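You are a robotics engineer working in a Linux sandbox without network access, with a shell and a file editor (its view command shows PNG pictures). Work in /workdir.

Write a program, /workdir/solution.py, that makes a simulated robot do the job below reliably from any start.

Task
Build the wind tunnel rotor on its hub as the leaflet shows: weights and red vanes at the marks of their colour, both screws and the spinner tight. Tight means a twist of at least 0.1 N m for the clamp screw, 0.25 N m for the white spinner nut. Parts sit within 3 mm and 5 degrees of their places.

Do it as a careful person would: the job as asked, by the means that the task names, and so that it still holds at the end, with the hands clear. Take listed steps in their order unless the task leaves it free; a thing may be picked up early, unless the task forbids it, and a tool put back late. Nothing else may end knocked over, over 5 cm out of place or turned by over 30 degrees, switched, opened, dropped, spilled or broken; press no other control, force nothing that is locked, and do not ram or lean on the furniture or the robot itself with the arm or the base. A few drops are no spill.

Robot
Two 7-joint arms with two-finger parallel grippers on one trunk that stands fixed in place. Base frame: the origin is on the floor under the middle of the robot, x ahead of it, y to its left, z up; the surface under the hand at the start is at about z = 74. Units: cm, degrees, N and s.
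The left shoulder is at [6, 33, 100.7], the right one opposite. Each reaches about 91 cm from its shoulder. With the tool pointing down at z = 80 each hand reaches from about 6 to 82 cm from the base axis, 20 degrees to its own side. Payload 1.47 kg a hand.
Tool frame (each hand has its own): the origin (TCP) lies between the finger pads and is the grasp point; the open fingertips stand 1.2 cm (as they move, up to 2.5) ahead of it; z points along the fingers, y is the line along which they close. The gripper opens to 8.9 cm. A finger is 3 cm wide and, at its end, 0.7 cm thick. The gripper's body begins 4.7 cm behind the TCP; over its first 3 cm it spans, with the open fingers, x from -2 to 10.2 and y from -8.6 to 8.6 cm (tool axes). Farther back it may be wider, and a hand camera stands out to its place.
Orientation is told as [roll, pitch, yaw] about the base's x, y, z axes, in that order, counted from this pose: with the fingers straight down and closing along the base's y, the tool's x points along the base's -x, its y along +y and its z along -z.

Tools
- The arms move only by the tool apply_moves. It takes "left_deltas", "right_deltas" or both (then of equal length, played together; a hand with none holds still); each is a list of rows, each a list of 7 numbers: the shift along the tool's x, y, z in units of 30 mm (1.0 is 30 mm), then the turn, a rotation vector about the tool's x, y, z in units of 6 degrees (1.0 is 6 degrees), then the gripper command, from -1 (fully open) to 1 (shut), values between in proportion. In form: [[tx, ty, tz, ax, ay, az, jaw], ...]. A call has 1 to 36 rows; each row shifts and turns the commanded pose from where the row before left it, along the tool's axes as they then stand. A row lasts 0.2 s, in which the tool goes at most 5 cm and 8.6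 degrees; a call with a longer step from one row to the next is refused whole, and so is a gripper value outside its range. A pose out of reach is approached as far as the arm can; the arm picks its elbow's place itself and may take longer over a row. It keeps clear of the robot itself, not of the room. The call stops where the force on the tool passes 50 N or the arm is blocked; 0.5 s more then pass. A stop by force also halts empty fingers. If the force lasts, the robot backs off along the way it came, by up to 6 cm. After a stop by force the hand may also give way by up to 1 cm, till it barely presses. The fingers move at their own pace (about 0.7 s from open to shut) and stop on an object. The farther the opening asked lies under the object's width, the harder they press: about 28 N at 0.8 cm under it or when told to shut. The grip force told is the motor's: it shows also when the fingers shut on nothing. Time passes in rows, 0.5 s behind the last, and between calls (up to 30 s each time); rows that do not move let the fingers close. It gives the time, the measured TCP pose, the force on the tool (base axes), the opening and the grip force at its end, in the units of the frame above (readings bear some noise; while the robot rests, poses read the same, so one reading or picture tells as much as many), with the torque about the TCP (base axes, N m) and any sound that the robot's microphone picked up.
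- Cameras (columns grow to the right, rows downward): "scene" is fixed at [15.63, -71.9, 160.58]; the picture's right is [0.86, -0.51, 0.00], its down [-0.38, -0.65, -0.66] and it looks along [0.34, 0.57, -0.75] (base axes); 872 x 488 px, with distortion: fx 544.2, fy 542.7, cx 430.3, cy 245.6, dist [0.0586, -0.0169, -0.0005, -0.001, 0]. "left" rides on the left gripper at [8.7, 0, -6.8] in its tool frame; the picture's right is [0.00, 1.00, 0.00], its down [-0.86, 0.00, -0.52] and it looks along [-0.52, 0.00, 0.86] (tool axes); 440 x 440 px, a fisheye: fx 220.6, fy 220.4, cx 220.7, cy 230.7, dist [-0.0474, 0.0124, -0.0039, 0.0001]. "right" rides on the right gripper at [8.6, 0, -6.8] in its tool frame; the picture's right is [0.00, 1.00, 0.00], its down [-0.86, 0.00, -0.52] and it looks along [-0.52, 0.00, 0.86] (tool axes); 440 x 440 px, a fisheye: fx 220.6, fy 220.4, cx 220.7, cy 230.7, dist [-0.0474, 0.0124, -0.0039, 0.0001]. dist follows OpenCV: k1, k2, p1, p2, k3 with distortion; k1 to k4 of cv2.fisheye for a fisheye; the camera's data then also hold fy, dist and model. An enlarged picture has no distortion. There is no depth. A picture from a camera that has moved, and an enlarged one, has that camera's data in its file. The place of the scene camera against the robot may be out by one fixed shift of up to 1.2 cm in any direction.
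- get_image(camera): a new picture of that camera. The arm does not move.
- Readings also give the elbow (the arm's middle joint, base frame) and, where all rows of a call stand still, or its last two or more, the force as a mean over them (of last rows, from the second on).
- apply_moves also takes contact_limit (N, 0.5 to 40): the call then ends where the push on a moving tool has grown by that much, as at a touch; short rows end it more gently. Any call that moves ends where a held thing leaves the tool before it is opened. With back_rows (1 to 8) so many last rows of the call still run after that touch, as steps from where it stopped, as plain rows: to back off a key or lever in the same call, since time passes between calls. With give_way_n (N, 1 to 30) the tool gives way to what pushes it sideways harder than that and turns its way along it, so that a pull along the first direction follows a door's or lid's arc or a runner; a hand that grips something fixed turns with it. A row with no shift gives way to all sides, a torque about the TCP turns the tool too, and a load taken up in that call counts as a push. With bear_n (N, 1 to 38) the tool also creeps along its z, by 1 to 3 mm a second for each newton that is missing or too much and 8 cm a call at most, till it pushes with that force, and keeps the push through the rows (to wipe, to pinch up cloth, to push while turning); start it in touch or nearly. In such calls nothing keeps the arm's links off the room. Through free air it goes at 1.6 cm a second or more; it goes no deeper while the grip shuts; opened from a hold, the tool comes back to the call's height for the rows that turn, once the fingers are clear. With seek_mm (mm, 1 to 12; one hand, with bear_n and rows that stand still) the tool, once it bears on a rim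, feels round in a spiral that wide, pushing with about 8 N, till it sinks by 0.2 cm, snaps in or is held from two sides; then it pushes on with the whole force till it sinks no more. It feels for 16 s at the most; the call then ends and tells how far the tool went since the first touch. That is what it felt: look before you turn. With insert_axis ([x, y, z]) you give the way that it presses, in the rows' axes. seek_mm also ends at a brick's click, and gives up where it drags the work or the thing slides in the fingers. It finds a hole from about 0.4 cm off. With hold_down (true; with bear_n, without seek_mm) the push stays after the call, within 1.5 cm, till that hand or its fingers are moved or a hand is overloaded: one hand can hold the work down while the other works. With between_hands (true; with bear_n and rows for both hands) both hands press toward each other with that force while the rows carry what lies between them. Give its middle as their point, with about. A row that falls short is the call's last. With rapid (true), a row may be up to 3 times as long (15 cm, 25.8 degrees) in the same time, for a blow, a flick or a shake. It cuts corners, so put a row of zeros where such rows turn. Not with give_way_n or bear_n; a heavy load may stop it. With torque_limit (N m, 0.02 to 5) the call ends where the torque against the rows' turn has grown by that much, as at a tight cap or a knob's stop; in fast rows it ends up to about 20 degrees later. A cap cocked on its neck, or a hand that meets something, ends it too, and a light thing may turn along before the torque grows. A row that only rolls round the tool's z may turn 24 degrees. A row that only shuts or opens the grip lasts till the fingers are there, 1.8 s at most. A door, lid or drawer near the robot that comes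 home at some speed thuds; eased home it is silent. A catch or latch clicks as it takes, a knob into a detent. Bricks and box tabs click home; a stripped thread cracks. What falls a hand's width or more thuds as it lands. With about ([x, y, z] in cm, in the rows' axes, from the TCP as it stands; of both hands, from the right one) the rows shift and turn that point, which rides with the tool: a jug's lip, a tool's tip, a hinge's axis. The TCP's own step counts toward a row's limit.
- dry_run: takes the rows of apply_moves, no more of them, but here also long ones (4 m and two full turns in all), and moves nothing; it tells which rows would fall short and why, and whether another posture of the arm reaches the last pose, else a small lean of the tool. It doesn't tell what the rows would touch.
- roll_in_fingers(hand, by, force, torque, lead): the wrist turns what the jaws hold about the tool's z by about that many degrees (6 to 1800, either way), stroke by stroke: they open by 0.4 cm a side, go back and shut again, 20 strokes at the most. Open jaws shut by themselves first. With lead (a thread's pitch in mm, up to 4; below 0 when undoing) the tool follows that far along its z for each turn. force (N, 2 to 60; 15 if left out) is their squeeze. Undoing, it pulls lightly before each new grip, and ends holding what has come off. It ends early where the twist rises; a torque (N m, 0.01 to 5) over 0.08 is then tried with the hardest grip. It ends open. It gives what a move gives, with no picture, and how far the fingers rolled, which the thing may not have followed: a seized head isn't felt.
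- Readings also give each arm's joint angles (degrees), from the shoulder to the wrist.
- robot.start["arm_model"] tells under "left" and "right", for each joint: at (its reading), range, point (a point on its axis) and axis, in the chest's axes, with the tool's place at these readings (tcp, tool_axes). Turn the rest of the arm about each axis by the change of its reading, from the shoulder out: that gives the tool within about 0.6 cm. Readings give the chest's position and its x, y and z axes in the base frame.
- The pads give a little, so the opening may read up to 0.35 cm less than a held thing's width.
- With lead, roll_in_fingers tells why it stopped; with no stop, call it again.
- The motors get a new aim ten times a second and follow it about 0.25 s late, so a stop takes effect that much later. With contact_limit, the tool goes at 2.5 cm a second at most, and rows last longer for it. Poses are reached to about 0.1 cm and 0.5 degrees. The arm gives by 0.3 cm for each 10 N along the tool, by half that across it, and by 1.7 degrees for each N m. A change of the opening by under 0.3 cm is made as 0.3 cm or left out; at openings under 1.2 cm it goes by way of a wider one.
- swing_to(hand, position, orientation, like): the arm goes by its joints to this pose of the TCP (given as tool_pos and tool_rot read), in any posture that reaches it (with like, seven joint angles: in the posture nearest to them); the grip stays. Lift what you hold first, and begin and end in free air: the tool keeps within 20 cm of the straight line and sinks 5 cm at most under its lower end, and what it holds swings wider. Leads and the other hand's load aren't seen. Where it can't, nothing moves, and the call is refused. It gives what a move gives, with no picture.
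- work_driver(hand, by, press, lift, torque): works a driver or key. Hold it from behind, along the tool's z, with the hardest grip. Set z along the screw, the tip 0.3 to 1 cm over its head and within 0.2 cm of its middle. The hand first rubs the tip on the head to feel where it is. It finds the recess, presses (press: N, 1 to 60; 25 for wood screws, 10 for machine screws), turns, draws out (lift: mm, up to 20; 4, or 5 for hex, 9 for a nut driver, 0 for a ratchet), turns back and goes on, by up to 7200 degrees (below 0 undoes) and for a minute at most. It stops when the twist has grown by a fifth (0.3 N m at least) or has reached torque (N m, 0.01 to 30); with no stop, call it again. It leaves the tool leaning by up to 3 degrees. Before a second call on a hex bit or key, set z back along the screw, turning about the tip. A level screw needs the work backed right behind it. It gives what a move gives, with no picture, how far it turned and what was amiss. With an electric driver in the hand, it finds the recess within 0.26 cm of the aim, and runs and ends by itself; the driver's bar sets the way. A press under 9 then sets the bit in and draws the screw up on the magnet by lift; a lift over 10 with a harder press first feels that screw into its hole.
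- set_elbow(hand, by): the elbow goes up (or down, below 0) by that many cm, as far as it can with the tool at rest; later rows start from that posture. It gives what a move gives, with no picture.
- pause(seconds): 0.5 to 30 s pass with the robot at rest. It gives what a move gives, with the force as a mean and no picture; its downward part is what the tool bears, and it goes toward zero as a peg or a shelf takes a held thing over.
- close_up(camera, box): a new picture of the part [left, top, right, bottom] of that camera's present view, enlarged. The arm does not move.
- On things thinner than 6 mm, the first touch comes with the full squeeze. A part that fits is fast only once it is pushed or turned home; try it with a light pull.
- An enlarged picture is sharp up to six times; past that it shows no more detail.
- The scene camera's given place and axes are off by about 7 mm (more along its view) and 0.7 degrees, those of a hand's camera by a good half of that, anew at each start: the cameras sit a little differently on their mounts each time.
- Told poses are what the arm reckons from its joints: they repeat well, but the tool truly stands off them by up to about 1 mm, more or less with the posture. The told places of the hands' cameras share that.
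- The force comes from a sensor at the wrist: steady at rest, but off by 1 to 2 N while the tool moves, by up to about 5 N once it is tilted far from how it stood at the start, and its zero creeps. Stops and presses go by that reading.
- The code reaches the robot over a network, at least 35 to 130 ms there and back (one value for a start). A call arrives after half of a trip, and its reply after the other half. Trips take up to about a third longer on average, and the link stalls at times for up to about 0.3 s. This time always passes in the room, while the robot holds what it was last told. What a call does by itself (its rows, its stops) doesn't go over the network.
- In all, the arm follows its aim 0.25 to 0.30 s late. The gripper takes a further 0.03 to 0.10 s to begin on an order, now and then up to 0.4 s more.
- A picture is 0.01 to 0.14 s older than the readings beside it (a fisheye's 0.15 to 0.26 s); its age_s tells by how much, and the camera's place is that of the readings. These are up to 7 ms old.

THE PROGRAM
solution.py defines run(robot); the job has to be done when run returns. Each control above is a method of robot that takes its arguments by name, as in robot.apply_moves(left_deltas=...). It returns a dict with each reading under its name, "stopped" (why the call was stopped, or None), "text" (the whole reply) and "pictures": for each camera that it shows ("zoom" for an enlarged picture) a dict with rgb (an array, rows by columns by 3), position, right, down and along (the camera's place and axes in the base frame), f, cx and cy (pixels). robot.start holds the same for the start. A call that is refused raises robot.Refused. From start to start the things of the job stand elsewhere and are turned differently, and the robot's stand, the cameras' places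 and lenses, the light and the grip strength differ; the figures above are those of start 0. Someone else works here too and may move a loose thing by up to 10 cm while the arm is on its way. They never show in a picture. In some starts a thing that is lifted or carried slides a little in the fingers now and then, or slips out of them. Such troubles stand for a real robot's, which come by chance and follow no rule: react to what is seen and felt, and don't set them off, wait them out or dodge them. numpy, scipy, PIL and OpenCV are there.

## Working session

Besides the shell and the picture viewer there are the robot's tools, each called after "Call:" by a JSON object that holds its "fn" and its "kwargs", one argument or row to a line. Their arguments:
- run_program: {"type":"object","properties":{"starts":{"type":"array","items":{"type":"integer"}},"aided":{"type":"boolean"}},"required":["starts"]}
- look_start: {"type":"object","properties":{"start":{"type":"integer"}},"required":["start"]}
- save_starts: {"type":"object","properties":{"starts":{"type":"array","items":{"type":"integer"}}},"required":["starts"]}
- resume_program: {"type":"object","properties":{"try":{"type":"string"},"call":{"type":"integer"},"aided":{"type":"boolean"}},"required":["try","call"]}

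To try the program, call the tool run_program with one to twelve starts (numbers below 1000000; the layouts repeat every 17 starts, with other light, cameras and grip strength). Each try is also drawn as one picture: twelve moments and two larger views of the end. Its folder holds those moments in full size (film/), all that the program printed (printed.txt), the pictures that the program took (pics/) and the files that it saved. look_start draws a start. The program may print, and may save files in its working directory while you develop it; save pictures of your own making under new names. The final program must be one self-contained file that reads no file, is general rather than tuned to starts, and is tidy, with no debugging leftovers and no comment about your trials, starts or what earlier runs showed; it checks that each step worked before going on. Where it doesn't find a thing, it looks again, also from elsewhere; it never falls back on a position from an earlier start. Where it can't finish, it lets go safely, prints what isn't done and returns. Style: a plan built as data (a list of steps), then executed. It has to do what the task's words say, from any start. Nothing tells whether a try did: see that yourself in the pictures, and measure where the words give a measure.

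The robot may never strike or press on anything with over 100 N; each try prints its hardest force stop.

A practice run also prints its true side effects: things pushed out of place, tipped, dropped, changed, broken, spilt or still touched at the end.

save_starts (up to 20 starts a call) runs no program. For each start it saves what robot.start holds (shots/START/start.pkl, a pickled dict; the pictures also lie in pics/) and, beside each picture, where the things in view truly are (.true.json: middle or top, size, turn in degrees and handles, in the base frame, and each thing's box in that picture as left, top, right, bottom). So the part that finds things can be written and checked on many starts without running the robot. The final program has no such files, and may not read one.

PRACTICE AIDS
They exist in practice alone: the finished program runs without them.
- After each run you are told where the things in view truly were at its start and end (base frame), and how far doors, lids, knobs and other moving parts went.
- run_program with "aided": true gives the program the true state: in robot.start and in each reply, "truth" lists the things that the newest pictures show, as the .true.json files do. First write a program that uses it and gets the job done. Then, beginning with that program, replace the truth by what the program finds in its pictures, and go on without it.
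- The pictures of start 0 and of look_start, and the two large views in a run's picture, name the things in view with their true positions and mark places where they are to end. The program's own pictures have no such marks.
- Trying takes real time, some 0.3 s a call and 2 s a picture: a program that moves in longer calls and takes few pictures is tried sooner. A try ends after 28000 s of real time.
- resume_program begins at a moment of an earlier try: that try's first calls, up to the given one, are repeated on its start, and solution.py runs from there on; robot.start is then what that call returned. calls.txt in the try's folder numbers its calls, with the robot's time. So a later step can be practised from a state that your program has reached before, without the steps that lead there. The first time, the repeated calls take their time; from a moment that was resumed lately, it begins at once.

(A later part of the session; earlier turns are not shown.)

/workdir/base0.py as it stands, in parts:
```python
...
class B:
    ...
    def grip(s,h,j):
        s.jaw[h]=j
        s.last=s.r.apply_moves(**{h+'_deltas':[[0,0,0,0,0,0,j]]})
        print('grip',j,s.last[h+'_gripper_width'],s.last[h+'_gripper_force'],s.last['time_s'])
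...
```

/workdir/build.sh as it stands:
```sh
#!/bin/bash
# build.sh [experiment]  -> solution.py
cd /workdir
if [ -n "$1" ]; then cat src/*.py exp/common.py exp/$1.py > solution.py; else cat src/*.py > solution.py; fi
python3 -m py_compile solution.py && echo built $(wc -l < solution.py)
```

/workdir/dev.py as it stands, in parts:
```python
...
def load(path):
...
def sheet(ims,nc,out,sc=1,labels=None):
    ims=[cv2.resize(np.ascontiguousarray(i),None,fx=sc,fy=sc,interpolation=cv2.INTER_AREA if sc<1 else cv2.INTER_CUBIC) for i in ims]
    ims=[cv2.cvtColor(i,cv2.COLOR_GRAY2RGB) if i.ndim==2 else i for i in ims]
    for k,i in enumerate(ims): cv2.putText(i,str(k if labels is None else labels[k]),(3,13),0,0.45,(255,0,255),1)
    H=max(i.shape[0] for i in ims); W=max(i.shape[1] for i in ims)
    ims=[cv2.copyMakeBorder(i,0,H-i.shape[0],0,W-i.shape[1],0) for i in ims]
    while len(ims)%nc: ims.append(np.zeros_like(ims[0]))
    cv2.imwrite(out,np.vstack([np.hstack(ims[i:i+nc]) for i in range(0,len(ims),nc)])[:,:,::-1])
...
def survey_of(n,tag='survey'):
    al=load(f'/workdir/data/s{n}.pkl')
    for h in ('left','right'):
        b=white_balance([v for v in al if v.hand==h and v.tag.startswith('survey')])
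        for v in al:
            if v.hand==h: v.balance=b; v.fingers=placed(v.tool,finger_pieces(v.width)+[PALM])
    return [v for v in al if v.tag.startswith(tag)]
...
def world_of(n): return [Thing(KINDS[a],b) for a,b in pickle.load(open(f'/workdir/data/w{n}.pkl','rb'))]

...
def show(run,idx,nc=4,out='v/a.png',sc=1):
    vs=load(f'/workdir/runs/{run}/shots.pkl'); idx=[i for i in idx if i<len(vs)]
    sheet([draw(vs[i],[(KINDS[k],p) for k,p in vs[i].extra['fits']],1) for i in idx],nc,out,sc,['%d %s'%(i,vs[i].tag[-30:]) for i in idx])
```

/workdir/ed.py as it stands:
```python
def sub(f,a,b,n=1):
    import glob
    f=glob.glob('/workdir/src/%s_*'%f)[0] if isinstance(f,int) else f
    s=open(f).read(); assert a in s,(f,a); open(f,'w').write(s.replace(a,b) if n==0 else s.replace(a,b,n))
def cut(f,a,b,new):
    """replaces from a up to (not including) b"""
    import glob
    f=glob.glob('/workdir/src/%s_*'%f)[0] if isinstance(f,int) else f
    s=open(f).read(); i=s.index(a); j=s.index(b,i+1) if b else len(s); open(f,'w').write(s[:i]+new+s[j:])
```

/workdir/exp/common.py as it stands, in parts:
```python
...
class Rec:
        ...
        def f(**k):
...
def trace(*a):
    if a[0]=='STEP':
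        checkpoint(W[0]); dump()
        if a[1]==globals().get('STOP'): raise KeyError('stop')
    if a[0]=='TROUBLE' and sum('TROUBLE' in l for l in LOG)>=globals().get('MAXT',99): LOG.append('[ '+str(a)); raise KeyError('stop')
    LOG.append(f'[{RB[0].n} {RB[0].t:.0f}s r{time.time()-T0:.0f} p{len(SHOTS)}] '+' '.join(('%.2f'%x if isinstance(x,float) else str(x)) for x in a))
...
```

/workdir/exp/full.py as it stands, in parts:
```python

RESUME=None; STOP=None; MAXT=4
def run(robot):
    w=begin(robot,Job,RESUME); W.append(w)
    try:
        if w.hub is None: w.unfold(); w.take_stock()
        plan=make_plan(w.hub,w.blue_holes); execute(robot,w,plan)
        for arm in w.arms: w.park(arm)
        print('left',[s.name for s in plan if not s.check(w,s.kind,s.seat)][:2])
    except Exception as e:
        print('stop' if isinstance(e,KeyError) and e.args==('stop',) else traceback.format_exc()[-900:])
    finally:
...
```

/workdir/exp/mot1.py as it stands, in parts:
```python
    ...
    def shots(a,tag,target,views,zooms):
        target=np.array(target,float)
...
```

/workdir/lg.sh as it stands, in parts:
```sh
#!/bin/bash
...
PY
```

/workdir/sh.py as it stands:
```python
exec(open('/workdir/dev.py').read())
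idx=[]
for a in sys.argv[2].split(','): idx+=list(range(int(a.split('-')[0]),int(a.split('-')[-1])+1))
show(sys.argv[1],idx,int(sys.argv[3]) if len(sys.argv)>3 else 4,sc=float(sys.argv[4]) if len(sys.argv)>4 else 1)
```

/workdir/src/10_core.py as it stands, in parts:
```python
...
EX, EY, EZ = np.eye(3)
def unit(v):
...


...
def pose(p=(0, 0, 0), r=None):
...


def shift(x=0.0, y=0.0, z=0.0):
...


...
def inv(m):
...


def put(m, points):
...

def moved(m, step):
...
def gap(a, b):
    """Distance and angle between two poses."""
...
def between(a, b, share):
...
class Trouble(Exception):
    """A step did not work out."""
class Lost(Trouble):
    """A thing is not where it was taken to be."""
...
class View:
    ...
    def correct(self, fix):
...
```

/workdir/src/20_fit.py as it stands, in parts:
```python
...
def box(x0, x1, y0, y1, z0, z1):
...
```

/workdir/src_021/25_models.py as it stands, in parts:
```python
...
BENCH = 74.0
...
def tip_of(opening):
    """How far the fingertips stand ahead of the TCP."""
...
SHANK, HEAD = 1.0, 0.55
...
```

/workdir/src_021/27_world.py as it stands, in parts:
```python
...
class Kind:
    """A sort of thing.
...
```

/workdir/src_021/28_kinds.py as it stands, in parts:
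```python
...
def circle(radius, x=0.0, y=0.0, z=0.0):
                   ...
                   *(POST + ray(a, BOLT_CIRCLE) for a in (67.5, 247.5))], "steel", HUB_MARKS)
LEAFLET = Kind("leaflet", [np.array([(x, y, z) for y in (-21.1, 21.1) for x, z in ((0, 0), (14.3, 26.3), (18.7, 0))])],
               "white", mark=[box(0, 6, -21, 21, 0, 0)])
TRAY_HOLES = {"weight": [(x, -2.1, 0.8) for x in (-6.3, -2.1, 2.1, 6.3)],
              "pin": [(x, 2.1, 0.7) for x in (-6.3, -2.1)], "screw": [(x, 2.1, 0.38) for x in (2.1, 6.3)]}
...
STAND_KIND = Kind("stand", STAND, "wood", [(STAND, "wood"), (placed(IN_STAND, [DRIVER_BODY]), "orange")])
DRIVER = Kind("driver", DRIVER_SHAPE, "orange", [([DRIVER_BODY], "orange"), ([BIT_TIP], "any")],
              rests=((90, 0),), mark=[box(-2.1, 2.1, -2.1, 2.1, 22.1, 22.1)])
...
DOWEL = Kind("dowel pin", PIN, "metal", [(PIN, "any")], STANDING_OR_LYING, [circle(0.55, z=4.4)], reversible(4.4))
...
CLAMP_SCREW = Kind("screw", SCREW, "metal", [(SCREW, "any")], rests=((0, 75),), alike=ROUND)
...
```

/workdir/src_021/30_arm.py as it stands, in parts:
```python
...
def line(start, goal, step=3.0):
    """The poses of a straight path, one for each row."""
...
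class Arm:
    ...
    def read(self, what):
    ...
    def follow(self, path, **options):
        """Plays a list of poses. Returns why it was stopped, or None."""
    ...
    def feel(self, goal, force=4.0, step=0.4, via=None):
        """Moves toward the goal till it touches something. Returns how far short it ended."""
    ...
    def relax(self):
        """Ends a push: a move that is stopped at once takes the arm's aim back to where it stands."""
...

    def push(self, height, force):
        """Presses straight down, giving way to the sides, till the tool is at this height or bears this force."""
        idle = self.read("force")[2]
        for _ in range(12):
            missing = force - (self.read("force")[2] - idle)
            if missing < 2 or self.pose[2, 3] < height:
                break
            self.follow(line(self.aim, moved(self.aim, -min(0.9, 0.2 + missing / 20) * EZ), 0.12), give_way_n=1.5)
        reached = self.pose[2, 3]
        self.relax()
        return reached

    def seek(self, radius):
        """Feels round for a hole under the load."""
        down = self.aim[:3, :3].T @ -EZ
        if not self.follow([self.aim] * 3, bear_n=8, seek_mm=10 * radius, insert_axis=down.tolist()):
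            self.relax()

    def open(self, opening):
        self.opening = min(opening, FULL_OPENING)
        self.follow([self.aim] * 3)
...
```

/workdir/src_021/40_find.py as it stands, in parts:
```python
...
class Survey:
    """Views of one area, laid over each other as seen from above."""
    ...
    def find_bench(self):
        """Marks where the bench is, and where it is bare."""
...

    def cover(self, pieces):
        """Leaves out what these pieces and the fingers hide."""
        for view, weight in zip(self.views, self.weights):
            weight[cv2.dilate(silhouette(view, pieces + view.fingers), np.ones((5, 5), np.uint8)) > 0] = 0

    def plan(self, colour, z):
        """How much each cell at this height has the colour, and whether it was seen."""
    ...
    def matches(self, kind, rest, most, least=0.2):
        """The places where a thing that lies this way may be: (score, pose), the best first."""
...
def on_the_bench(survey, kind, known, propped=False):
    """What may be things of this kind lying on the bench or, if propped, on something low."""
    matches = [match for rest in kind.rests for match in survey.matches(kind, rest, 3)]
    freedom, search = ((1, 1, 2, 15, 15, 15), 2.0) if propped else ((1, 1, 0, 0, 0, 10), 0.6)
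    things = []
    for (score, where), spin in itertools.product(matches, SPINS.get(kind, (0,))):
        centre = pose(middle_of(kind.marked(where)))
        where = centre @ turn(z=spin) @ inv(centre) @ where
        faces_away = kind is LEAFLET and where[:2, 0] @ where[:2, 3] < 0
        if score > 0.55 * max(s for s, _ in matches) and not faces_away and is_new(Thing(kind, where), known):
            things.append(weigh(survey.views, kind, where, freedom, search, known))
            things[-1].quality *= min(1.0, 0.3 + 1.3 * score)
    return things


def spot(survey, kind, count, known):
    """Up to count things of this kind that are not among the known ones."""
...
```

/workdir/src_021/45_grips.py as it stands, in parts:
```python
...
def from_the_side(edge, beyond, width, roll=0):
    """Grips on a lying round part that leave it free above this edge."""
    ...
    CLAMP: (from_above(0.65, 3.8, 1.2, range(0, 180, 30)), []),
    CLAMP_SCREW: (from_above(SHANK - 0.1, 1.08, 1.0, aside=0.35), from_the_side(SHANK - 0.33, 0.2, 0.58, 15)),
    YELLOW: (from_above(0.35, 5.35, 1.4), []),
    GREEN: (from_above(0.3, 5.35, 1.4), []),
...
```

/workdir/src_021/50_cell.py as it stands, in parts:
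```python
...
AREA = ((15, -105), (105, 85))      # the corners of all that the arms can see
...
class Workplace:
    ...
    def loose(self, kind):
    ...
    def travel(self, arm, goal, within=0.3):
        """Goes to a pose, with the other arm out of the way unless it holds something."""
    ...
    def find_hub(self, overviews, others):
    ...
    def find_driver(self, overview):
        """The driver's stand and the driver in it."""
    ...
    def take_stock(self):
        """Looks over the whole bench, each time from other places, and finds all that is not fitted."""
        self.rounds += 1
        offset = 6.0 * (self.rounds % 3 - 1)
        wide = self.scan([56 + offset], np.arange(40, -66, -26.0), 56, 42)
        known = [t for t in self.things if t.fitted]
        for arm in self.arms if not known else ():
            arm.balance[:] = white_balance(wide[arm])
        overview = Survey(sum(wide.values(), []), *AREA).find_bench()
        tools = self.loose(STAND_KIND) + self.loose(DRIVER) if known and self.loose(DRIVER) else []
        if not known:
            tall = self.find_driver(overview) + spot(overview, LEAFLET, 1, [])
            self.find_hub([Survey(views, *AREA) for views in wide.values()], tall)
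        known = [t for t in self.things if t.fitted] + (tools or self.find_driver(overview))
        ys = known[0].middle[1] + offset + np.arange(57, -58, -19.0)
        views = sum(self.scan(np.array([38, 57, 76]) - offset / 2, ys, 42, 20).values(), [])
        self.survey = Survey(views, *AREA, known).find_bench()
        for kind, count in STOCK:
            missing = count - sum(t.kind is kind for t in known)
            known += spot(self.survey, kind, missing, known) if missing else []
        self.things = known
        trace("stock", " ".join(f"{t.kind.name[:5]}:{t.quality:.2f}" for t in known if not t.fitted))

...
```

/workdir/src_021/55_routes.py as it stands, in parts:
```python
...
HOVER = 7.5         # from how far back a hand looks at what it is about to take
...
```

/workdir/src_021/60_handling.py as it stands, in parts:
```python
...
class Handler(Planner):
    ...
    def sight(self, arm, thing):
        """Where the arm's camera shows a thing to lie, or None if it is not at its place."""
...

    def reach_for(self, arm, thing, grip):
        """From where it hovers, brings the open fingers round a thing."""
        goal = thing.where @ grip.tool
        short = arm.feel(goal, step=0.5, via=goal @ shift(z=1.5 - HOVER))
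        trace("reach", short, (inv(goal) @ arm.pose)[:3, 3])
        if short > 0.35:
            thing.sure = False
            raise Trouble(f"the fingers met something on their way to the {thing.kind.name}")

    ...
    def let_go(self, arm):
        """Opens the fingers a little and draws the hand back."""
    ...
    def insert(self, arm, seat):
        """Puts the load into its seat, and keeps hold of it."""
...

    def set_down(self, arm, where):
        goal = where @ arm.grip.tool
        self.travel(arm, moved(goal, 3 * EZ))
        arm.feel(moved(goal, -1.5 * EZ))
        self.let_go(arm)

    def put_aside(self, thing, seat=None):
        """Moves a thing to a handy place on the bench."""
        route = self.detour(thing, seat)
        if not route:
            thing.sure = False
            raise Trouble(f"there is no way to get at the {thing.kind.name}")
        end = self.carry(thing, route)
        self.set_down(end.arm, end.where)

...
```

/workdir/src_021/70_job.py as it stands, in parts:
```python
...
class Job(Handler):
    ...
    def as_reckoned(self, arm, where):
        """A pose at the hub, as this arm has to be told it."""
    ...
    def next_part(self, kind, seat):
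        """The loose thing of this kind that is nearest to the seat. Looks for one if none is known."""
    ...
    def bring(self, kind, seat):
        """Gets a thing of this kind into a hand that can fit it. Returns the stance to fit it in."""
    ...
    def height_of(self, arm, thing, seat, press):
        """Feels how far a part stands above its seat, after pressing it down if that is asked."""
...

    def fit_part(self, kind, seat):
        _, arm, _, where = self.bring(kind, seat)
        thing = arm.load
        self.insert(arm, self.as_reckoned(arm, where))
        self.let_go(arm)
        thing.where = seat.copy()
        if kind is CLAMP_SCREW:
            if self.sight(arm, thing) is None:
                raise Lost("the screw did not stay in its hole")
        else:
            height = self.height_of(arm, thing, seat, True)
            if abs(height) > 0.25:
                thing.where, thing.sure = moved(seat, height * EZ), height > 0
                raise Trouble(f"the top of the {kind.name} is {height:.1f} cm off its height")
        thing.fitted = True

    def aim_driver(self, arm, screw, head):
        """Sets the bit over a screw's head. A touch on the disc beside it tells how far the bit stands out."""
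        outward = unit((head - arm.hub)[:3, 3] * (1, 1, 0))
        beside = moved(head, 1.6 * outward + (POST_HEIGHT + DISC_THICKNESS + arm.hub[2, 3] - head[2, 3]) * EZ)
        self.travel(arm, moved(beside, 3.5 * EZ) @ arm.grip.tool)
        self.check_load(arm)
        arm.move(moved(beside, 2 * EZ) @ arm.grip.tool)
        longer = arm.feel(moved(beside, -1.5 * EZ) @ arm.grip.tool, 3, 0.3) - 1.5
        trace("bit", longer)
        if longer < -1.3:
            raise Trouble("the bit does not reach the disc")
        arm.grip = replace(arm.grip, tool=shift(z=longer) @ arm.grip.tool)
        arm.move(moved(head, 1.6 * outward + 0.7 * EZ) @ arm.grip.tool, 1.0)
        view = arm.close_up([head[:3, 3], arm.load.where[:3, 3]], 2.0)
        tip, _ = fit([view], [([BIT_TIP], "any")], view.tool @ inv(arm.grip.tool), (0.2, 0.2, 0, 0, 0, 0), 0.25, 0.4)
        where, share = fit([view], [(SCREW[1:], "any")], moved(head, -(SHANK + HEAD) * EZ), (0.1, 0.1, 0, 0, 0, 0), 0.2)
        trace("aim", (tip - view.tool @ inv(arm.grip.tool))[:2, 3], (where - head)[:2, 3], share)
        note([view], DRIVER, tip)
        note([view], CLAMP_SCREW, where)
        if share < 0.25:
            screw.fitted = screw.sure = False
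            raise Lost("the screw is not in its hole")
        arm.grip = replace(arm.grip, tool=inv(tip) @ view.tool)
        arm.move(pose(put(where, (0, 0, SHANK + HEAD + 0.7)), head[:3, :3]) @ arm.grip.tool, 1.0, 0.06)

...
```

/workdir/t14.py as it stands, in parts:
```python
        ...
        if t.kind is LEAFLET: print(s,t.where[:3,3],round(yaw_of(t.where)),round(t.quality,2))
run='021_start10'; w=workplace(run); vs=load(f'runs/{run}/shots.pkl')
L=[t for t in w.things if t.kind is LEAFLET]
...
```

View /workdir/v/a.png

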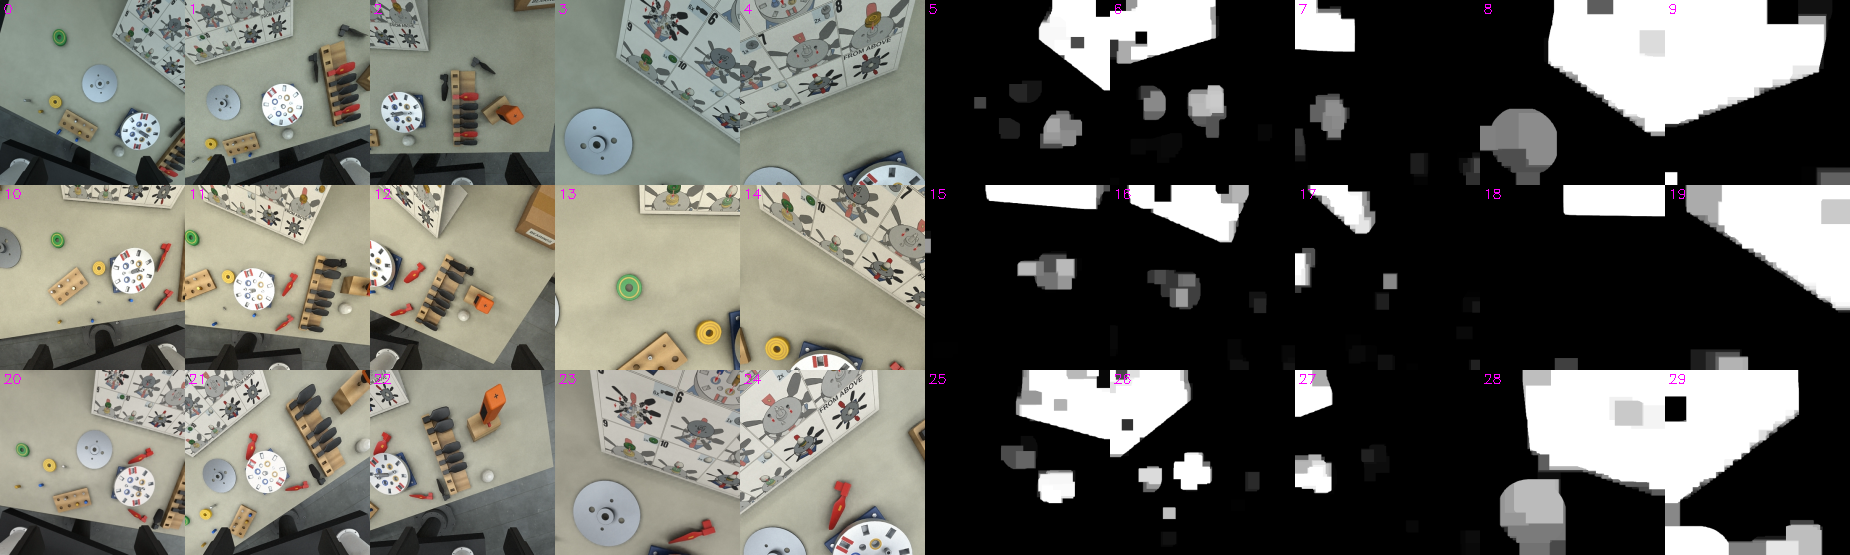

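```bash
cd /workdir && cat > e1.py <<'EOF'
from ed import *
cut(28,"LEAFLET = Kind(","TRAY_HOLES =",'''SHEET = np.vstack([box(0, 0, -21.1, 21.1, 0, 0), box(14.3, 14.3, -21.1, 21.1, 26.3, 26.3)])
LEAFLET = Kind("leaflet", [np.vstack([SHEET, box(-0.3, 18.7, -21.3, 21.3, 0, 0)])], "print",
               [([SHEET], "print"), ([SHEET], "any")], mark=[box(0, 6, -21, 21, 0, 0)])
''')
sub(40,"where[:2, 0] @ where[:2, 3] < 0","where[:2, 0] @ unit(where[:2, 3]) < 0.4")
sub(40,"((1, 1, 0, 0, 0, 10), 0.6)","((1, 1, 0, 0, 0, 10), 2.5 if kind is LEAFLET else 0.6)")
EOF
python3 e1.py; cat > t15.py <<'EOF'
exec(open('dev.py').read())
def rep(tag,n,vs):
    S=Survey(vs,*AREA).find_bench(); c=sorted(on_the_bench(S,LEAFLET,[]),key=lambda t:-t.quality); T=[t for t in world_of(n%17) if t.kind is LEAFLET][0]
    return tag+' '+' '.join('%.2f(%.1f,%.1f,%.0f)'%(t.quality,*(inv(T.where)@t.where)[:2,3],gap(T.where,t.where)[1]) for t in c)
if sys.argv[1]=='a':
  for n in range(17): print(rep(str(n),n,survey_of(n)))
else:
  for run in ('020_start4','020_start9','021_start0','021_start1','021_start8','021_start10','021_start12'):
    vs=load(f'runs/{run}/shots.pkl')[:42]; n=int(run.split('start')[1]); sc=[v for v in vs if 'scan' in v.tag]
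    print(rep(run,n,sc[:5]),rep('|',n,sc[5:]))
import resource; print(resource.getrusage(0).ru_maxrss//1000)
EOF
export OMP_NUM_THREADS=1; python3 t15.py a > o1.txt & python3 t15.py b > o2.txt; wait; cat o1.txt o2.txt
```

```text
0 0.58(-0.0,-0.0,0) 0.25(-0.1,-7.2,0) 0.23(0.4,7.4,2)
1 0.50(-0.0,-0.0,0) 0.38(-0.0,7.1,0) 0.26(-0.0,-7.2,0)
2 0.67(-0.0,0.0,0) 0.48(-0.0,7.1,0) 0.20(0.1,-6.8,1)
3 0.58(-0.0,0.0,0) 0.34(-0.0,-6.4,0) 0.30(-0.0,7.4,0)
4 0.64(-0.0,0.0,0) 0.34(-0.0,-7.0,0) 0.33(-0.0,7.4,0)
5 0.66(-0.2,-0.0,0) 0.52(-0.2,-7.8,0) 0.37(-0.1,7.2,0)
6 0.61(-0.0,7.6,0) 0.55(-0.1,-0.3,1) 0.47(-0.1,14.9,0)
7 0.55(-0.0,-0.0,0) 0.40(-0.0,7.7,0) 0.38(-0.0,-7.2,0)
8 0.60(-0.0,-0.0,0) 0.26(-0.0,7.3,0) 0.25(0.9,-9.3,3)
9 0.60(0.0,-0.0,0) 0.35(-0.0,7.6,0) 0.34(-0.0,-6.3,0)
10 0.51(-0.2,0.0,0) 0.37(-0.2,-7.2,0) 0.37(-0.0,6.6,0)
11 0.51(-0.0,0.0,0) 0.33(0.0,-7.1,0) 0.26(0.4,7.3,1)
12 0.66(-0.2,-0.0,1) 0.37(-0.1,7.5,1) 0.29(-0.3,-6.8,1)
13 0.41(-0.2,-0.1,1) 0.33(8.1,0.3,1) 0.25(-0.1,-6.8,1)
14 0.48(-0.0,0.0,0) 0.35(-0.1,-7.1,0) 0.34(-0.0,8.0,0)
15 0.55(-0.1,0.0,0) 0.36(-0.1,-7.3,0) 0.32(-0.1,7.1,1)
16 0.59(0.0,0.0,0) 0.44(0.0,7.5,0) 0.33(-0.0,-6.9,0)
249
020_start4 0.49(-0.4,-0.7,1) 0.37(-0.4,-6.7,0) 0.33(-0.5,7.5,0) | 0.63(-0.1,1.0,0) 0.27(-0.0,7.5,0) 0.24(-0.0,-7.2,1)
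020_start9 0.66(0.2,-0.2,0) 0.34(0.5,-7.6,1) 0.31(0.2,6.7,0) | 0.52(0.0,0.1,0) 0.33(0.0,-6.9,0) 0.23(-0.1,7.7,0)
021_start0 0.62(-0.5,0.0,1) 0.31(-0.6,-7.0,1) 0.29(-0.3,7.4,1) | 0.41(0.4,-0.3,0) 0.20(-0.1,-7.3,0) 0.17(0.3,7.5,2)
021_start1 0.66(-0.4,0.1,0) 0.40(-0.8,-6.7,0) 0.36(-0.5,7.4,1) | 0.61(-0.2,-0.8,0) 0.43(-0.1,-6.7,1) 0.16(-0.1,8.7,0)
021_start8 0.56(0.0,-0.7,1) 0.32(0.0,6.4,1) 0.25(0.5,-7.7,0) | 0.47(0.1,0.1,0) 0.37(0.1,6.9,0) 0.31(0.0,-6.9,0)
021_start10 0.53(0.2,0.1,0) 0.25(0.2,-6.9,0) 0.21(-0.5,7.5,1) | 0.52(-0.1,-0.1,0) 0.27(-0.1,-7.3,0) 0.25(0.3,6.8,1)
021_start12 0.59(0.2,-0.5,1) 0.33(0.3,7.1,1) 0.26(0.2,-7.4,0) | 0.48(-0.2,0.3,1) 0.27(-0.0,-7.1,1) 0.23(0.1,7.0,0)
314
```

```bash
cd /workdir && cat > t16.py <<'EOF'
exec(open('dev.py').read())
ims=[]
for n in (6,13,5):
    vs=survey_of(n); S=Survey(vs,*AREA).find_bench(); T=[t for t in world_of(n%17) if t.kind is LEAFLET][0]
    print(T.where[:3,3],[(round(s,2),put(inv(T.where)@w,(3,0,0))[:2]) for s,w in S.matches(LEAFLET,LEAFLET.rests[0],3)])
    ims.append(np.uint8(200*S.plan('print',74)[0]+55*S.bench)[::-1,::-1].T)
sheet(ims,2,'v/a.png',1)
EOF
python3 t16.py
```

```text
[ 88.505 -17.156  74.   ] [(0.59, array([2.931, 7.289])), (0.47, array([ 3.043, -0.248])), (0.44, array([ 2.819, 14.826]))]
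[82.383  5.148 74.   ] [(0.41, array([2.618, 0.073])), (0.37, array([10.12 ,  0.241])), (0.34, array([ 2.786, -7.429]))]
[ 88.307 -11.865  74.   ] [(0.6, array([ 2.753, -0.279])), (0.46, array([2.521, 7.255])), (0.45, array([ 2.737, -7.845]))]
```

View /workdir/v/a.png

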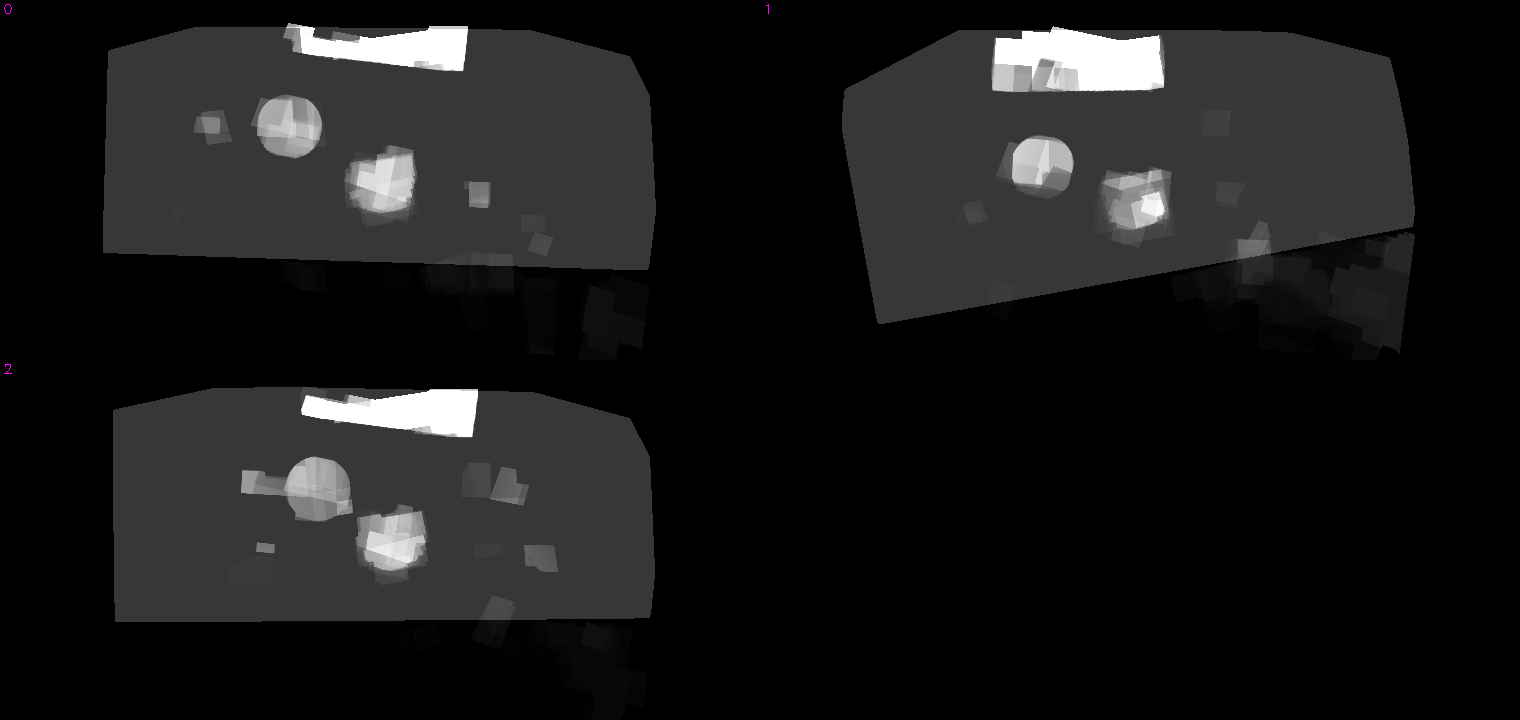

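```bash
cd /workdir && ./lg.sh 021_start12 305 350 | cut -c1-200; ./lg.sh 021_start12 590 640 | cut -c1-200;  python3 sh.py 021_start12 70-79,133-136 5 0.7
```

```text
311 p69 examined black vane [ 35.13 -36.93 75.19] [ 0.03 0.01 -0.38] 69.32 0.50
320 p72 examined clamp disc [ 69.43 -12.28 75.05] [-0.01 -0.08 0. ] 0.00 0.82
320 p72 route clamp disc [ 69.41 -12.36 75.05] [('right', 3.8, 0.5)]
322 p73 sight clamp disc [0.01 0.05] 0.17 0.90
324 p74 sight clamp disc [0.15 0.31] 0.47 0.03
326 p75 sight clamp disc [ 0.42 -0.52] 1.12 0.03
326 p75 TROUBLE fit black vane 1 the clamp disc is not where it was
326 p75 STEP fit black vane 1
335 p78 examined clamp disc [ 69.42 -12.3 75.05] [1.67 5.72 0.09] 0.39 0.78
335 p78 route clamp disc [71.09 -6.58 75.14] [('right', 3.8, (0.5))]
337 p79 sight clamp disc [-0.02 -0. ] 0.04 0.97
339 p80 sight clamp disc [0.04 0. ] 0.17 0.94
345 p80 route black vane [ 35.15 -36.91 74.81] [('right', 1.8, (2.2)), ('left', 0.5, 0), ('right', 1.8, 2.0)]
348 p81 sight black vane [-0. -0.02] 0.44 0.71
350 p82 sight black vane [ 0. -0.07] 0.80 0.52
591 p131 height black vane 0.03
592 p131 STEP fit clamp disc 1
602 p134 examined clamp disc [63.97 2.03 75.13] [ 0.06 -0.1 -0.08] 0.00 0.92
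602 p134 route clamp disc [64.03 1.93 75.05] [('right', 3.8, (2.6))]
606 p135 sight clamp disc [-0.03 0.12] 1.03 0.61
608 p136 sight clamp disc [ 0.08 -0.1 ] 1.65 0.51
610 p136 TROUBLE fit clamp disc 1 the clamp disc slipped out of the right hand
611 p136 STEP fit clamp disc 1
621 p139 examined clamp disc [63.94 2. 75.09] [ 0.12 -0.06 -0.04] 0.00 0.90
621 p139 route clamp disc [64.06 1.94 75.05] [('right', 3.8, 2.6)]
625 p140 sight clamp disc [-0.08 0.09] 0.42 0.89
627 p141 sight clamp disc [ 0.04 -0.02] 0.69 0.75
631 p142 load [ 0.01 -0.01 -0.11] 0.35 0.91
634 p142 insert clamp disc 0.16 [ 0.2 0.1 -2.1] [ 0.04 -0.06]
638 p142 height clamp disc 0.03
639 p142 STEP fit screw 1
639 p142 route screw [50.39 -3.29 75.9 ] [('right', 1.08, 2.5)]
```

View /workdir/v/a.png

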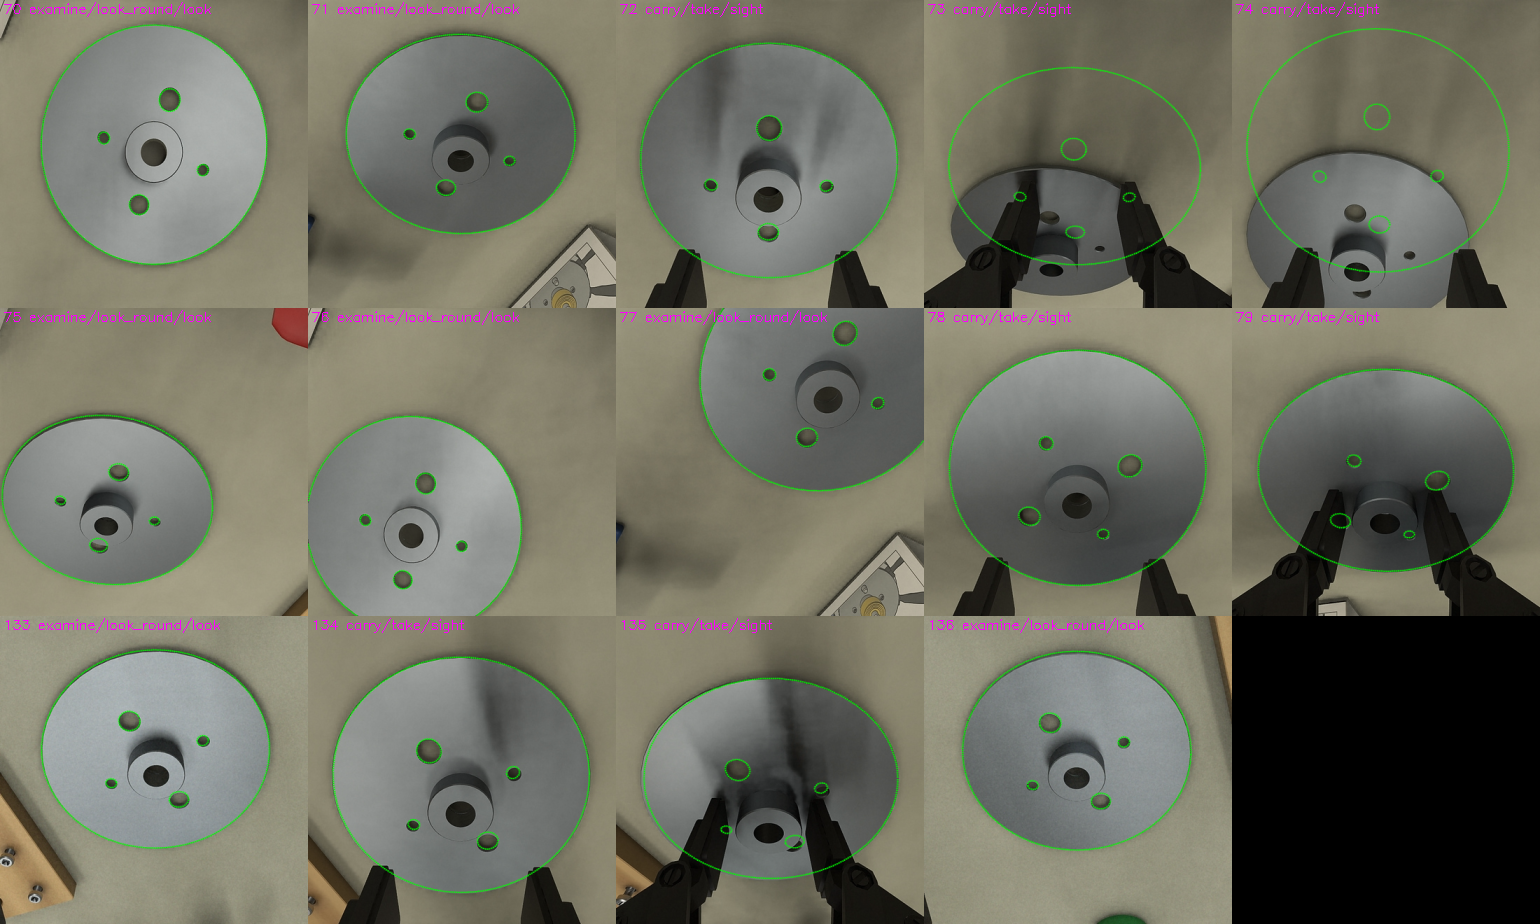

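```bash
cd /workdir && for r in 020_start4 020_start9 021_start10 021_start12; do grep -B3 "slipped out" runs/$r/log.txt | grep "^   #" | sed -E 's/apply//; s/ r\[.*w([0-9.]+) .*q\[[^]]*\]/ w\1/; s/(left|right) joints.*//' | cut -c1-150; echo; done; ./lg.sh 021_start12 452 560 | cut -c1-200; python3 sh.py 021_start12 100-111,121-123 5 0.7
```

```text
   #376  r 3 {} p[45.39, -38.03, 79.47] w1.78  
   #377  r 9 {'contact_limit': 25} p[45.33, -38.02, 82.23] w0.0 stopped in row 7 (right hand): the held thing left the tool; the commanded pose is now
   #572  l 5 {'contact_limit': 25} p[53.43, 28.45, 78.11] w5.35  
   #573  l 36 {} p[53.52, 28.41, 88.69] w0.0 stopped in row 4 (left hand): the held thing left the tool; the commanded pose is now the measured one 

   #596  l 3 {} p[46.44, 27.71, 76.66] w5.39  
   #597  l 5 {'contact_limit': 25} p[46.52, 27.72, 78.25] w0.0 stopped in row 5 (left hand): the held thing left the tool; the commanded pose is now t
   #629  l 5 {'contact_limit': 25} p[70.38, 34.33, 78.08] w5.35  
   #630  l 36 {} p[70.46, 34.29, 87.32] w0.0 stopped in row 4 (left hand): the held thing left the tool; the commanded pose is now the measured one 

   #458  r 9 {'contact_limit': 25} p[30.19, -50.97, 82.93] w1.81  
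   #459  r 18 {} p[32.65, -49.16, 88.99] w0.0 stopped in row 6 (right hand): the held thing left the tool; the commanded pose is now the measured one 
   #537  r 3 {} p[64.62, -58.19, 77.14] w1.81  
   #538  r 5 {'contact_limit': 25} p[64.73, -58.23, 78.66] w0.0 stopped in row 5 (right hand): the held thing left the tool; the commanded pose is now
   #609  r 3 {} p[63.99, 2.1, 77.04] w3.76  
   #610  r 5 {'contact_limit': 25} p[63.96, 2.04, 78.55] w0.0 stopped in row 5 (right hand): the held thing left the tool; the commanded pose is now t

452 p98 STEP fit black vane 5
452 p98 route black vane [ 30.05 -55.19 76.55] [('right', 1.8, (4.5))]
454 p99 sight black vane [-0.13 0.02] 0.51 0.76
456 p100 sight black vane [ 0.01 -0.02] 0.08 0.69
459 p100 TROUBLE fit black vane 5 the black vane slipped out of the right hand
459 p100 STEP fit black vane 5
468 p103 examined black vane [ 32.5 -53.44 75.84]
487 p109 examined black vane [ 39.54 -63.62 75.19] [-0.05 -0.01 0. ] 75.52 0.85
487 p109 route black vane [ 39.49 -63.63 75.19] [('right', 0.5, (2.4)), ('left', 1.8, 0), ('right', 1.8, 2.5)]
489 p110 sight black vane [-0.1 0.07] 0.46 0.58
491 p111 sight black vane [-0.06 -0.09] 0.60 0.59
498 p113 handover [-0.17 0.17 0.24] [ 0.83 1.47 -0.08] 0.85
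507 p115 handover [ 0.09 0.1 -0.14] [-1.26 -0.82 -0.72] 0.75
516 p116 load [0.01 0.02 0. ] 0.00 0.89
518 p116 insert black vane -0.12 [-0.4 0.1 0.5] [ 0.03 -0.02]
522 p116 height black vane 0.01
523 p116 STEP fit black vane 6
532 p119 examined black vane [ 65.3 -63.06 75.19] [-0.08 -0.02 0. ] 75.52 0.82
532 p119 route black vane [ 65.22 -63.08 75.19] [('right', 1.8, 1.3), ('left', 0.5, 0), ('right', 1.8, 2.1)]
534 p120 sight black vane [0.1 0.04] 0.08 0.88
536 p121 sight black vane [-0.02 0.03] 0.35 0.77
538 p121 TROUBLE fit black vane 6 the black vane slipped out of the right hand
539 p121 STEP fit black vane 6
548 p124 examined black vane [ 65.43 -63.1 75.18] [-0.32 -0.17 0. ] 75.52 0.84
548 p124 route black vane [ 65.11 -63.27 75.19] [('right', 3.2, 1.5), ('left', 0.5, 0), ('right', 1.8, (2.8))]
550 p125 sight black vane [0.04 0.09] 0.04 0.89
552 p126 sight black vane [0.05 0.02] 0.09 0.85
559 p128 handover [ 0.07 0.18 -0.08] [-0.23 -0.21 -0.1 ] 0.55
```

View /workdir/v/a.png

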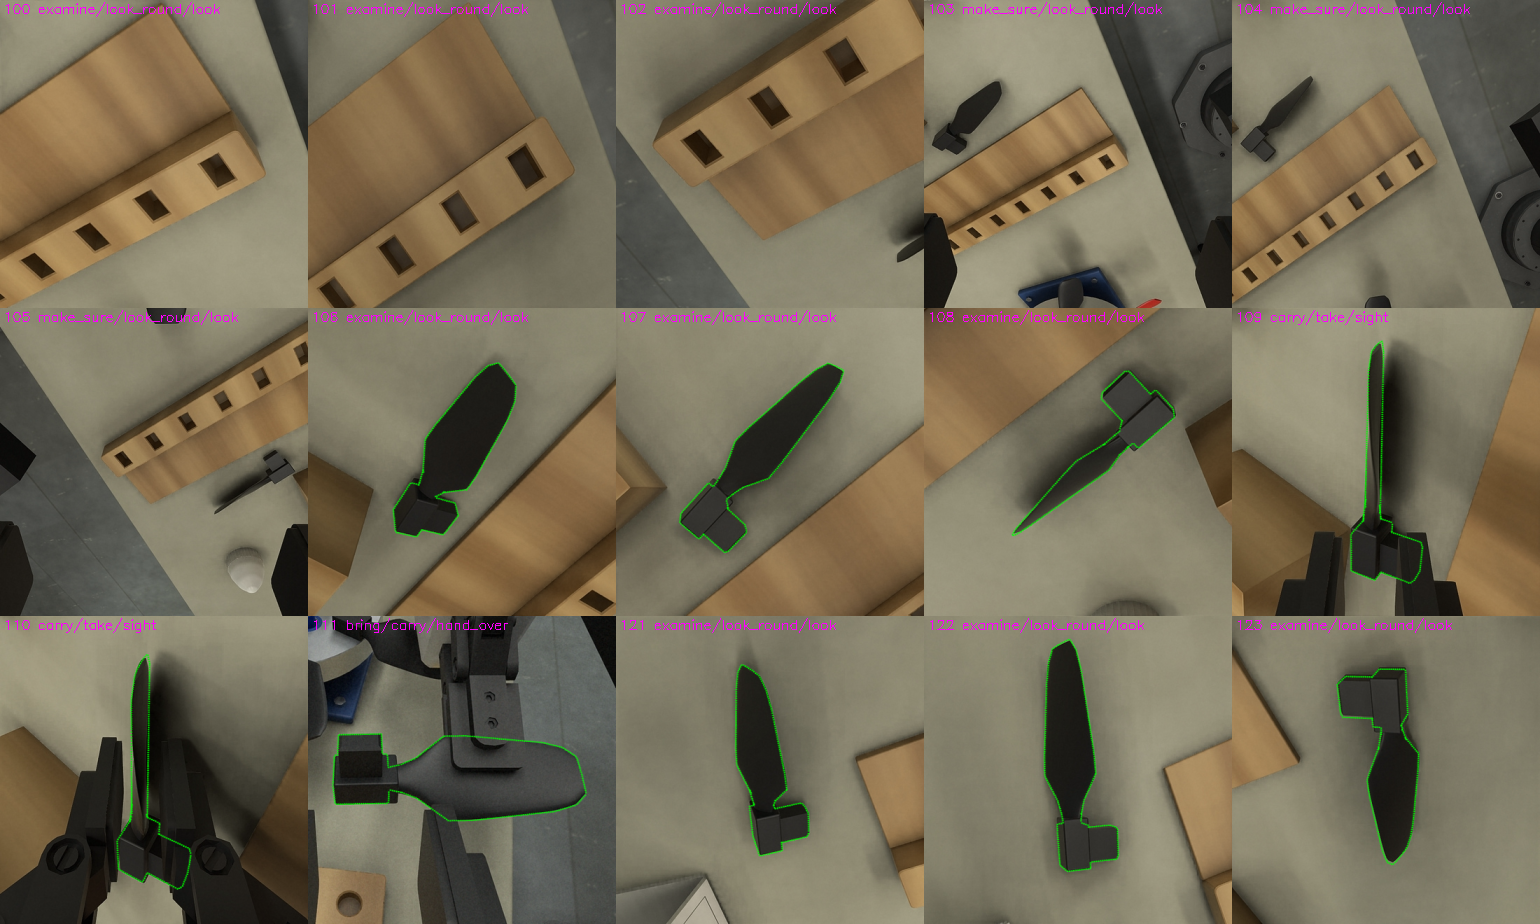

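```bash
cd /workdir && cat > e1.py <<'EOF'
from ed import *
cut(30,"    def push(self","    def seek(self",'''    def push(self, height, force):
        """Presses down till the tool is at this height or bears this force. Returns the height reached.

        The arm gives sideways under the load; that is made up for, so that the push stays straight.
        """
        start, idle = self.pose, self.read("force")
        for _ in range(25):
            load = self.read("force") - idle
            if load[2] > force - 2 or self.pose[2, 3] < height:
                break
            step = (start - self.pose)[:3, 3] + 0.03 * load
            step[2] = -min(0.35, (force - load[2]) / 25)
            if self.follow(line(self.aim, moved(self.aim, step), 0.12)):
                break
        reached = self.pose[2, 3]
        self.follow(line(self.aim, between(self.aim, self.pose, 0.85), 0.5))
        self.relax()
        return reached

''')
sub(45,"from_the_side(SHANK - 0.33, 0.2, 0.58, 15)),","\n                  from_the_side(SHANK - 0.3, 0.42, 0.58, 15) + from_the_side(SHANK + 1.4, 0.65, 1.08, 15)),")
sub(45,"aside=0.35), \n","aside=0.35),\n")
cut(60,"    def reach_for(",'        trace("reach"','''    def reach_for(self, arm, thing, grip):
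        """From where it hovers, brings the open fingers round a thing; for a very low one, onto the bench."""
        goal = thing.where @ grip.tool
        beyond = 0.4 if put(goal, (0, 0, tip_of(grip.width)))[2] < BENCH + 0.12 else 0.0
        short = arm.feel(goal @ shift(z=beyond), step=0.5, via=goal @ shift(z=1.5 - HOVER)) - beyond
''')
cut(50,"        tools = self.loose(STAND_KIND) + self.loose(DRIVER) if","        ys = known[0]",'''        tools = self.loose(STAND_KIND) + self.loose(DRIVER) if known and self.loose(DRIVER) else []
        if not known:
            tall = self.find_driver(overview) + spot(overview, LEAFLET, 1, [])
            self.find_hub([Survey(views, *AREA) for views in wide.values()], tall)
            for arm in self.arms:
                for view in wide[arm]:
                    view.correct(arm.fix)
            overview = Survey(overview.views, *AREA).find_bench()
        known = [t for t in self.things if t.fitted] + (tools or self.find_driver(overview))
        known += spot(overview, LEAFLET, 1, [])
''')
cut(60,"    def set_down(","    def put_aside",'''    def set_down(self, arm, where):
        goal = where @ arm.grip.tool
        self.travel(arm, moved(goal, 4 * EZ))
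        if arm.feel(moved(goal, -1.5 * EZ)) > 3.2:
            self.survey.rule_out(arm.load.middle, arm.load.kind.radius + 3)
            raise Trouble(f"the place for the {arm.load.kind.name} is not free")
        self.let_go(arm)

''')
sub(40,"    def cover(self",'''    def rule_out(self, place, radius):
        """Notes that the bench is not free round this place."""
        column, row = (place[:2] - self.low) / self.CELL
        cv2.circle(self.bench, (int(column), int(row)), int(radius / self.CELL), 0, -1)

    def cover(self''')
cut(70,"    def fit_part(","    def aim_driver",'''    def fit_part(self, kind, seat):
        thing, arm = self.next_part(kind, seat), self.arms[1]
        if kind is not DOWEL or gap(thing.where, seat)[0] > 1.3:      # a pin that is partly in only needs pressing
            _, arm, _, where = self.bring(kind, seat)
            thing = arm.load
            self.insert(arm, self.as_reckoned(arm, where))
            self.let_go(arm)
        thing.where = seat.copy()
        if kind is CLAMP_SCREW:
            if self.sight(arm, thing) is None:
                raise Lost("the screw did not stay in its hole")
        else:
            height = self.height_of(arm, thing, seat, True)
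            if abs(height) > 0.25:
                thing.where, thing.sure = moved(seat, height * EZ), height > 0
                raise Trouble(f"the top of the {kind.name} is {height:.1f} cm off its height")
        thing.fitted = True

''')
EOF
python3 e1.py; grep -n "STEP" runs/021_start1/log.txt | head -7; sed -n '/CLAMP_SCREW:/,+1p' src/45_grips.py
cat > mk.sh <<'EOF'
#!/bin/bash
# mk.sh [RESUME] [STOP] [MAXT] [exp]
cd /workdir; e=${4:-full}
r=None; s=None; [ -n "$1" ] && r="'$1'"; [ -n "$2" ] && s="'$2'"
sed -i "1s/.*/RESUME=$r; STOP=$s; MAXT=${3:-6}/" exp/$e.py; ./build.sh $e
EOF
chmod +x mk.sh; ./mk.sh 021_start1 "fit red vane 1" 2
```

```text
100:[135 242s r865 p40] STEP fit blue weight 1
123:[152 290s r910 p43] STEP fit blue weight 2
149:[171 349s r968 p46] STEP fit brass weight 1
176:[191 413s r1028 p49] STEP fit brass weight 2
202:[210 469s r1082 p52] STEP fit dowel pin 1
235:[235 527s r1140 p55] STEP fit dowel pin 2
270:[261 587s r1194 p58] STEP fit dowel pin 2
    CLAMP_SCREW: (from_above(SHANK - 0.1, 1.08, 1.0, aside=0.35),
                  from_the_side(SHANK - 0.3, 0.42, 0.58, 15) + from_the_side(SHANK + 1.4, 0.65, 1.08, 15)),
built 2182
```

Call:
{"fn": "resume_program", "kwargs": {
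  "try": "021_start1",
  "call": 210
}}

```text
start 1: the program crashed; ended at 469 s after 0 calls; force stops 0; side effects: none; picture: runs/022_start1/film.png
truly, at the start (base frame, cm): brass balance weight middle [33.4, 19.1, 76.0], turned -76.0 degrees; brass balance weight middle [30.1, 8.5, 75.4], turned 18.0 degrees; blue balance weight middle [34.4, 15.0, 76.0], turned -76.0 degrees; blue balance weight middle [38.8, -0.3, 75.4], turned -139.0 degrees; steel dowel pin middle [37.4, 20.1, 76.8], turned -76.0 degrees; steel dowel pin middle [38.5, 16.0, 76.8], turned -76.0 degrees; black rotor vane middle [53.8, -33.7, 75.1], turned -172.0 degrees; black rotor vane middle [70.9, -40.3, 76.6], turned -77.0 degrees; red gauge vane middle [50.4, -45.1, 76.6], turned -77.0 degrees; black rotor vane middle [62.7, -42.2, 76.6], turned -77.0 degrees; black rotor vane middle [77.4, -12.5, 75.1], turned 79.0 degrees; black rotor vane middle [54.5, -44.1, 76.6], turned -77.0 degrees; red gauge vane middle [68.4, -24.8, 75.1], turned 54.0 degrees; black rotor vane middle [48.8, -26.7, 75.2], turned 27.0 degrees; rotor clamp disc middle [56.1, 18.3, 75.0], turned 110.0 degrees; yellow power ring middle [42.9, 36.3, 74.9], turned 131.0 degrees
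truly, at the end (base frame, cm): brass balance weight middle [59.4, -17.5, 80.4], turned 95.0 degrees; brass balance weight middle [54.5, -18.6, 80.4], turned 42.0 degrees; blue balance weight middle [53.3, -13.7, 80.4], turned 95.0 degrees; blue balance weight middle [58.3, -12.5, 80.4], turned -108.0 degrees; steel dowel pin middle [37.4, 20.1, 76.8], turned -76.0 degrees; steel dowel pin middle [38.5, 16.0, 76.8], turned -76.0 degrees; black rotor vane middle [53.8, -33.7, 75.1], turned -172.0 degrees; black rotor vane middle [70.9, -40.3, 76.6], turned -77.0 degrees; red gauge vane middle [50.4, -45.1, 76.6], turned -77.0 degrees; black rotor vane middle [62.7, -42.2, 76.6], turned -77.0 degrees; black rotor vane middle [77.4, -12.5, 75.1], turned 79.0 degrees; black rotor vane middle [54.5, -44.1, 76.6], turned -77.0 degrees; red gauge vane middle [68.4, -24.8, 75.1], turned 54.0 degrees; black rotor vane middle [48.8, -26.7, 75.2], turned 27.0 degrees; rotor clamp disc middle [56.1, 18.3, 75.0], turned 110.0 degrees; yellow power ring middle [42.9, 36.3, 74.9], turned 131.0 degrees
Traceback (most recent call last):
  File "solution.py", line 2173, in run
    w=begin(robot,Job,RESUME); W.append(w)
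  File "solution.py", line 2166, in begin
    S=pickle.load(open(f'/workdir/runs/{resume}/states.pkl','rb')); now=robot.start; r.start=S.pop('start')
                  ~~~~^^^^^^^^^^^^^^^^^^^^^^^^^^^^^^^^^^^^^^^^^^^
FileNotFoundError: [Errno 2] No such file or directory: '/workdir/runs/None/states.pkl'
```

```bash
cd /workdir && head -3 exp/full.py; sed -i '2{/^RESUME/d}' exp/full.py; ./mk.sh 021_start1 "fit red vane 1" 2; grep -n "RESUME" solution.py
```

```text
RESUME='021_start1'; STOP='fit red vane 1'; MAXT=2
RESUME=None; STOP=None; MAXT=4
def run(robot):
built 2181
2170:RESUME='021_start1'; STOP='fit red vane 1'; MAXT=2
2172:    w=begin(robot,Job,RESUME); W.append(w)
```

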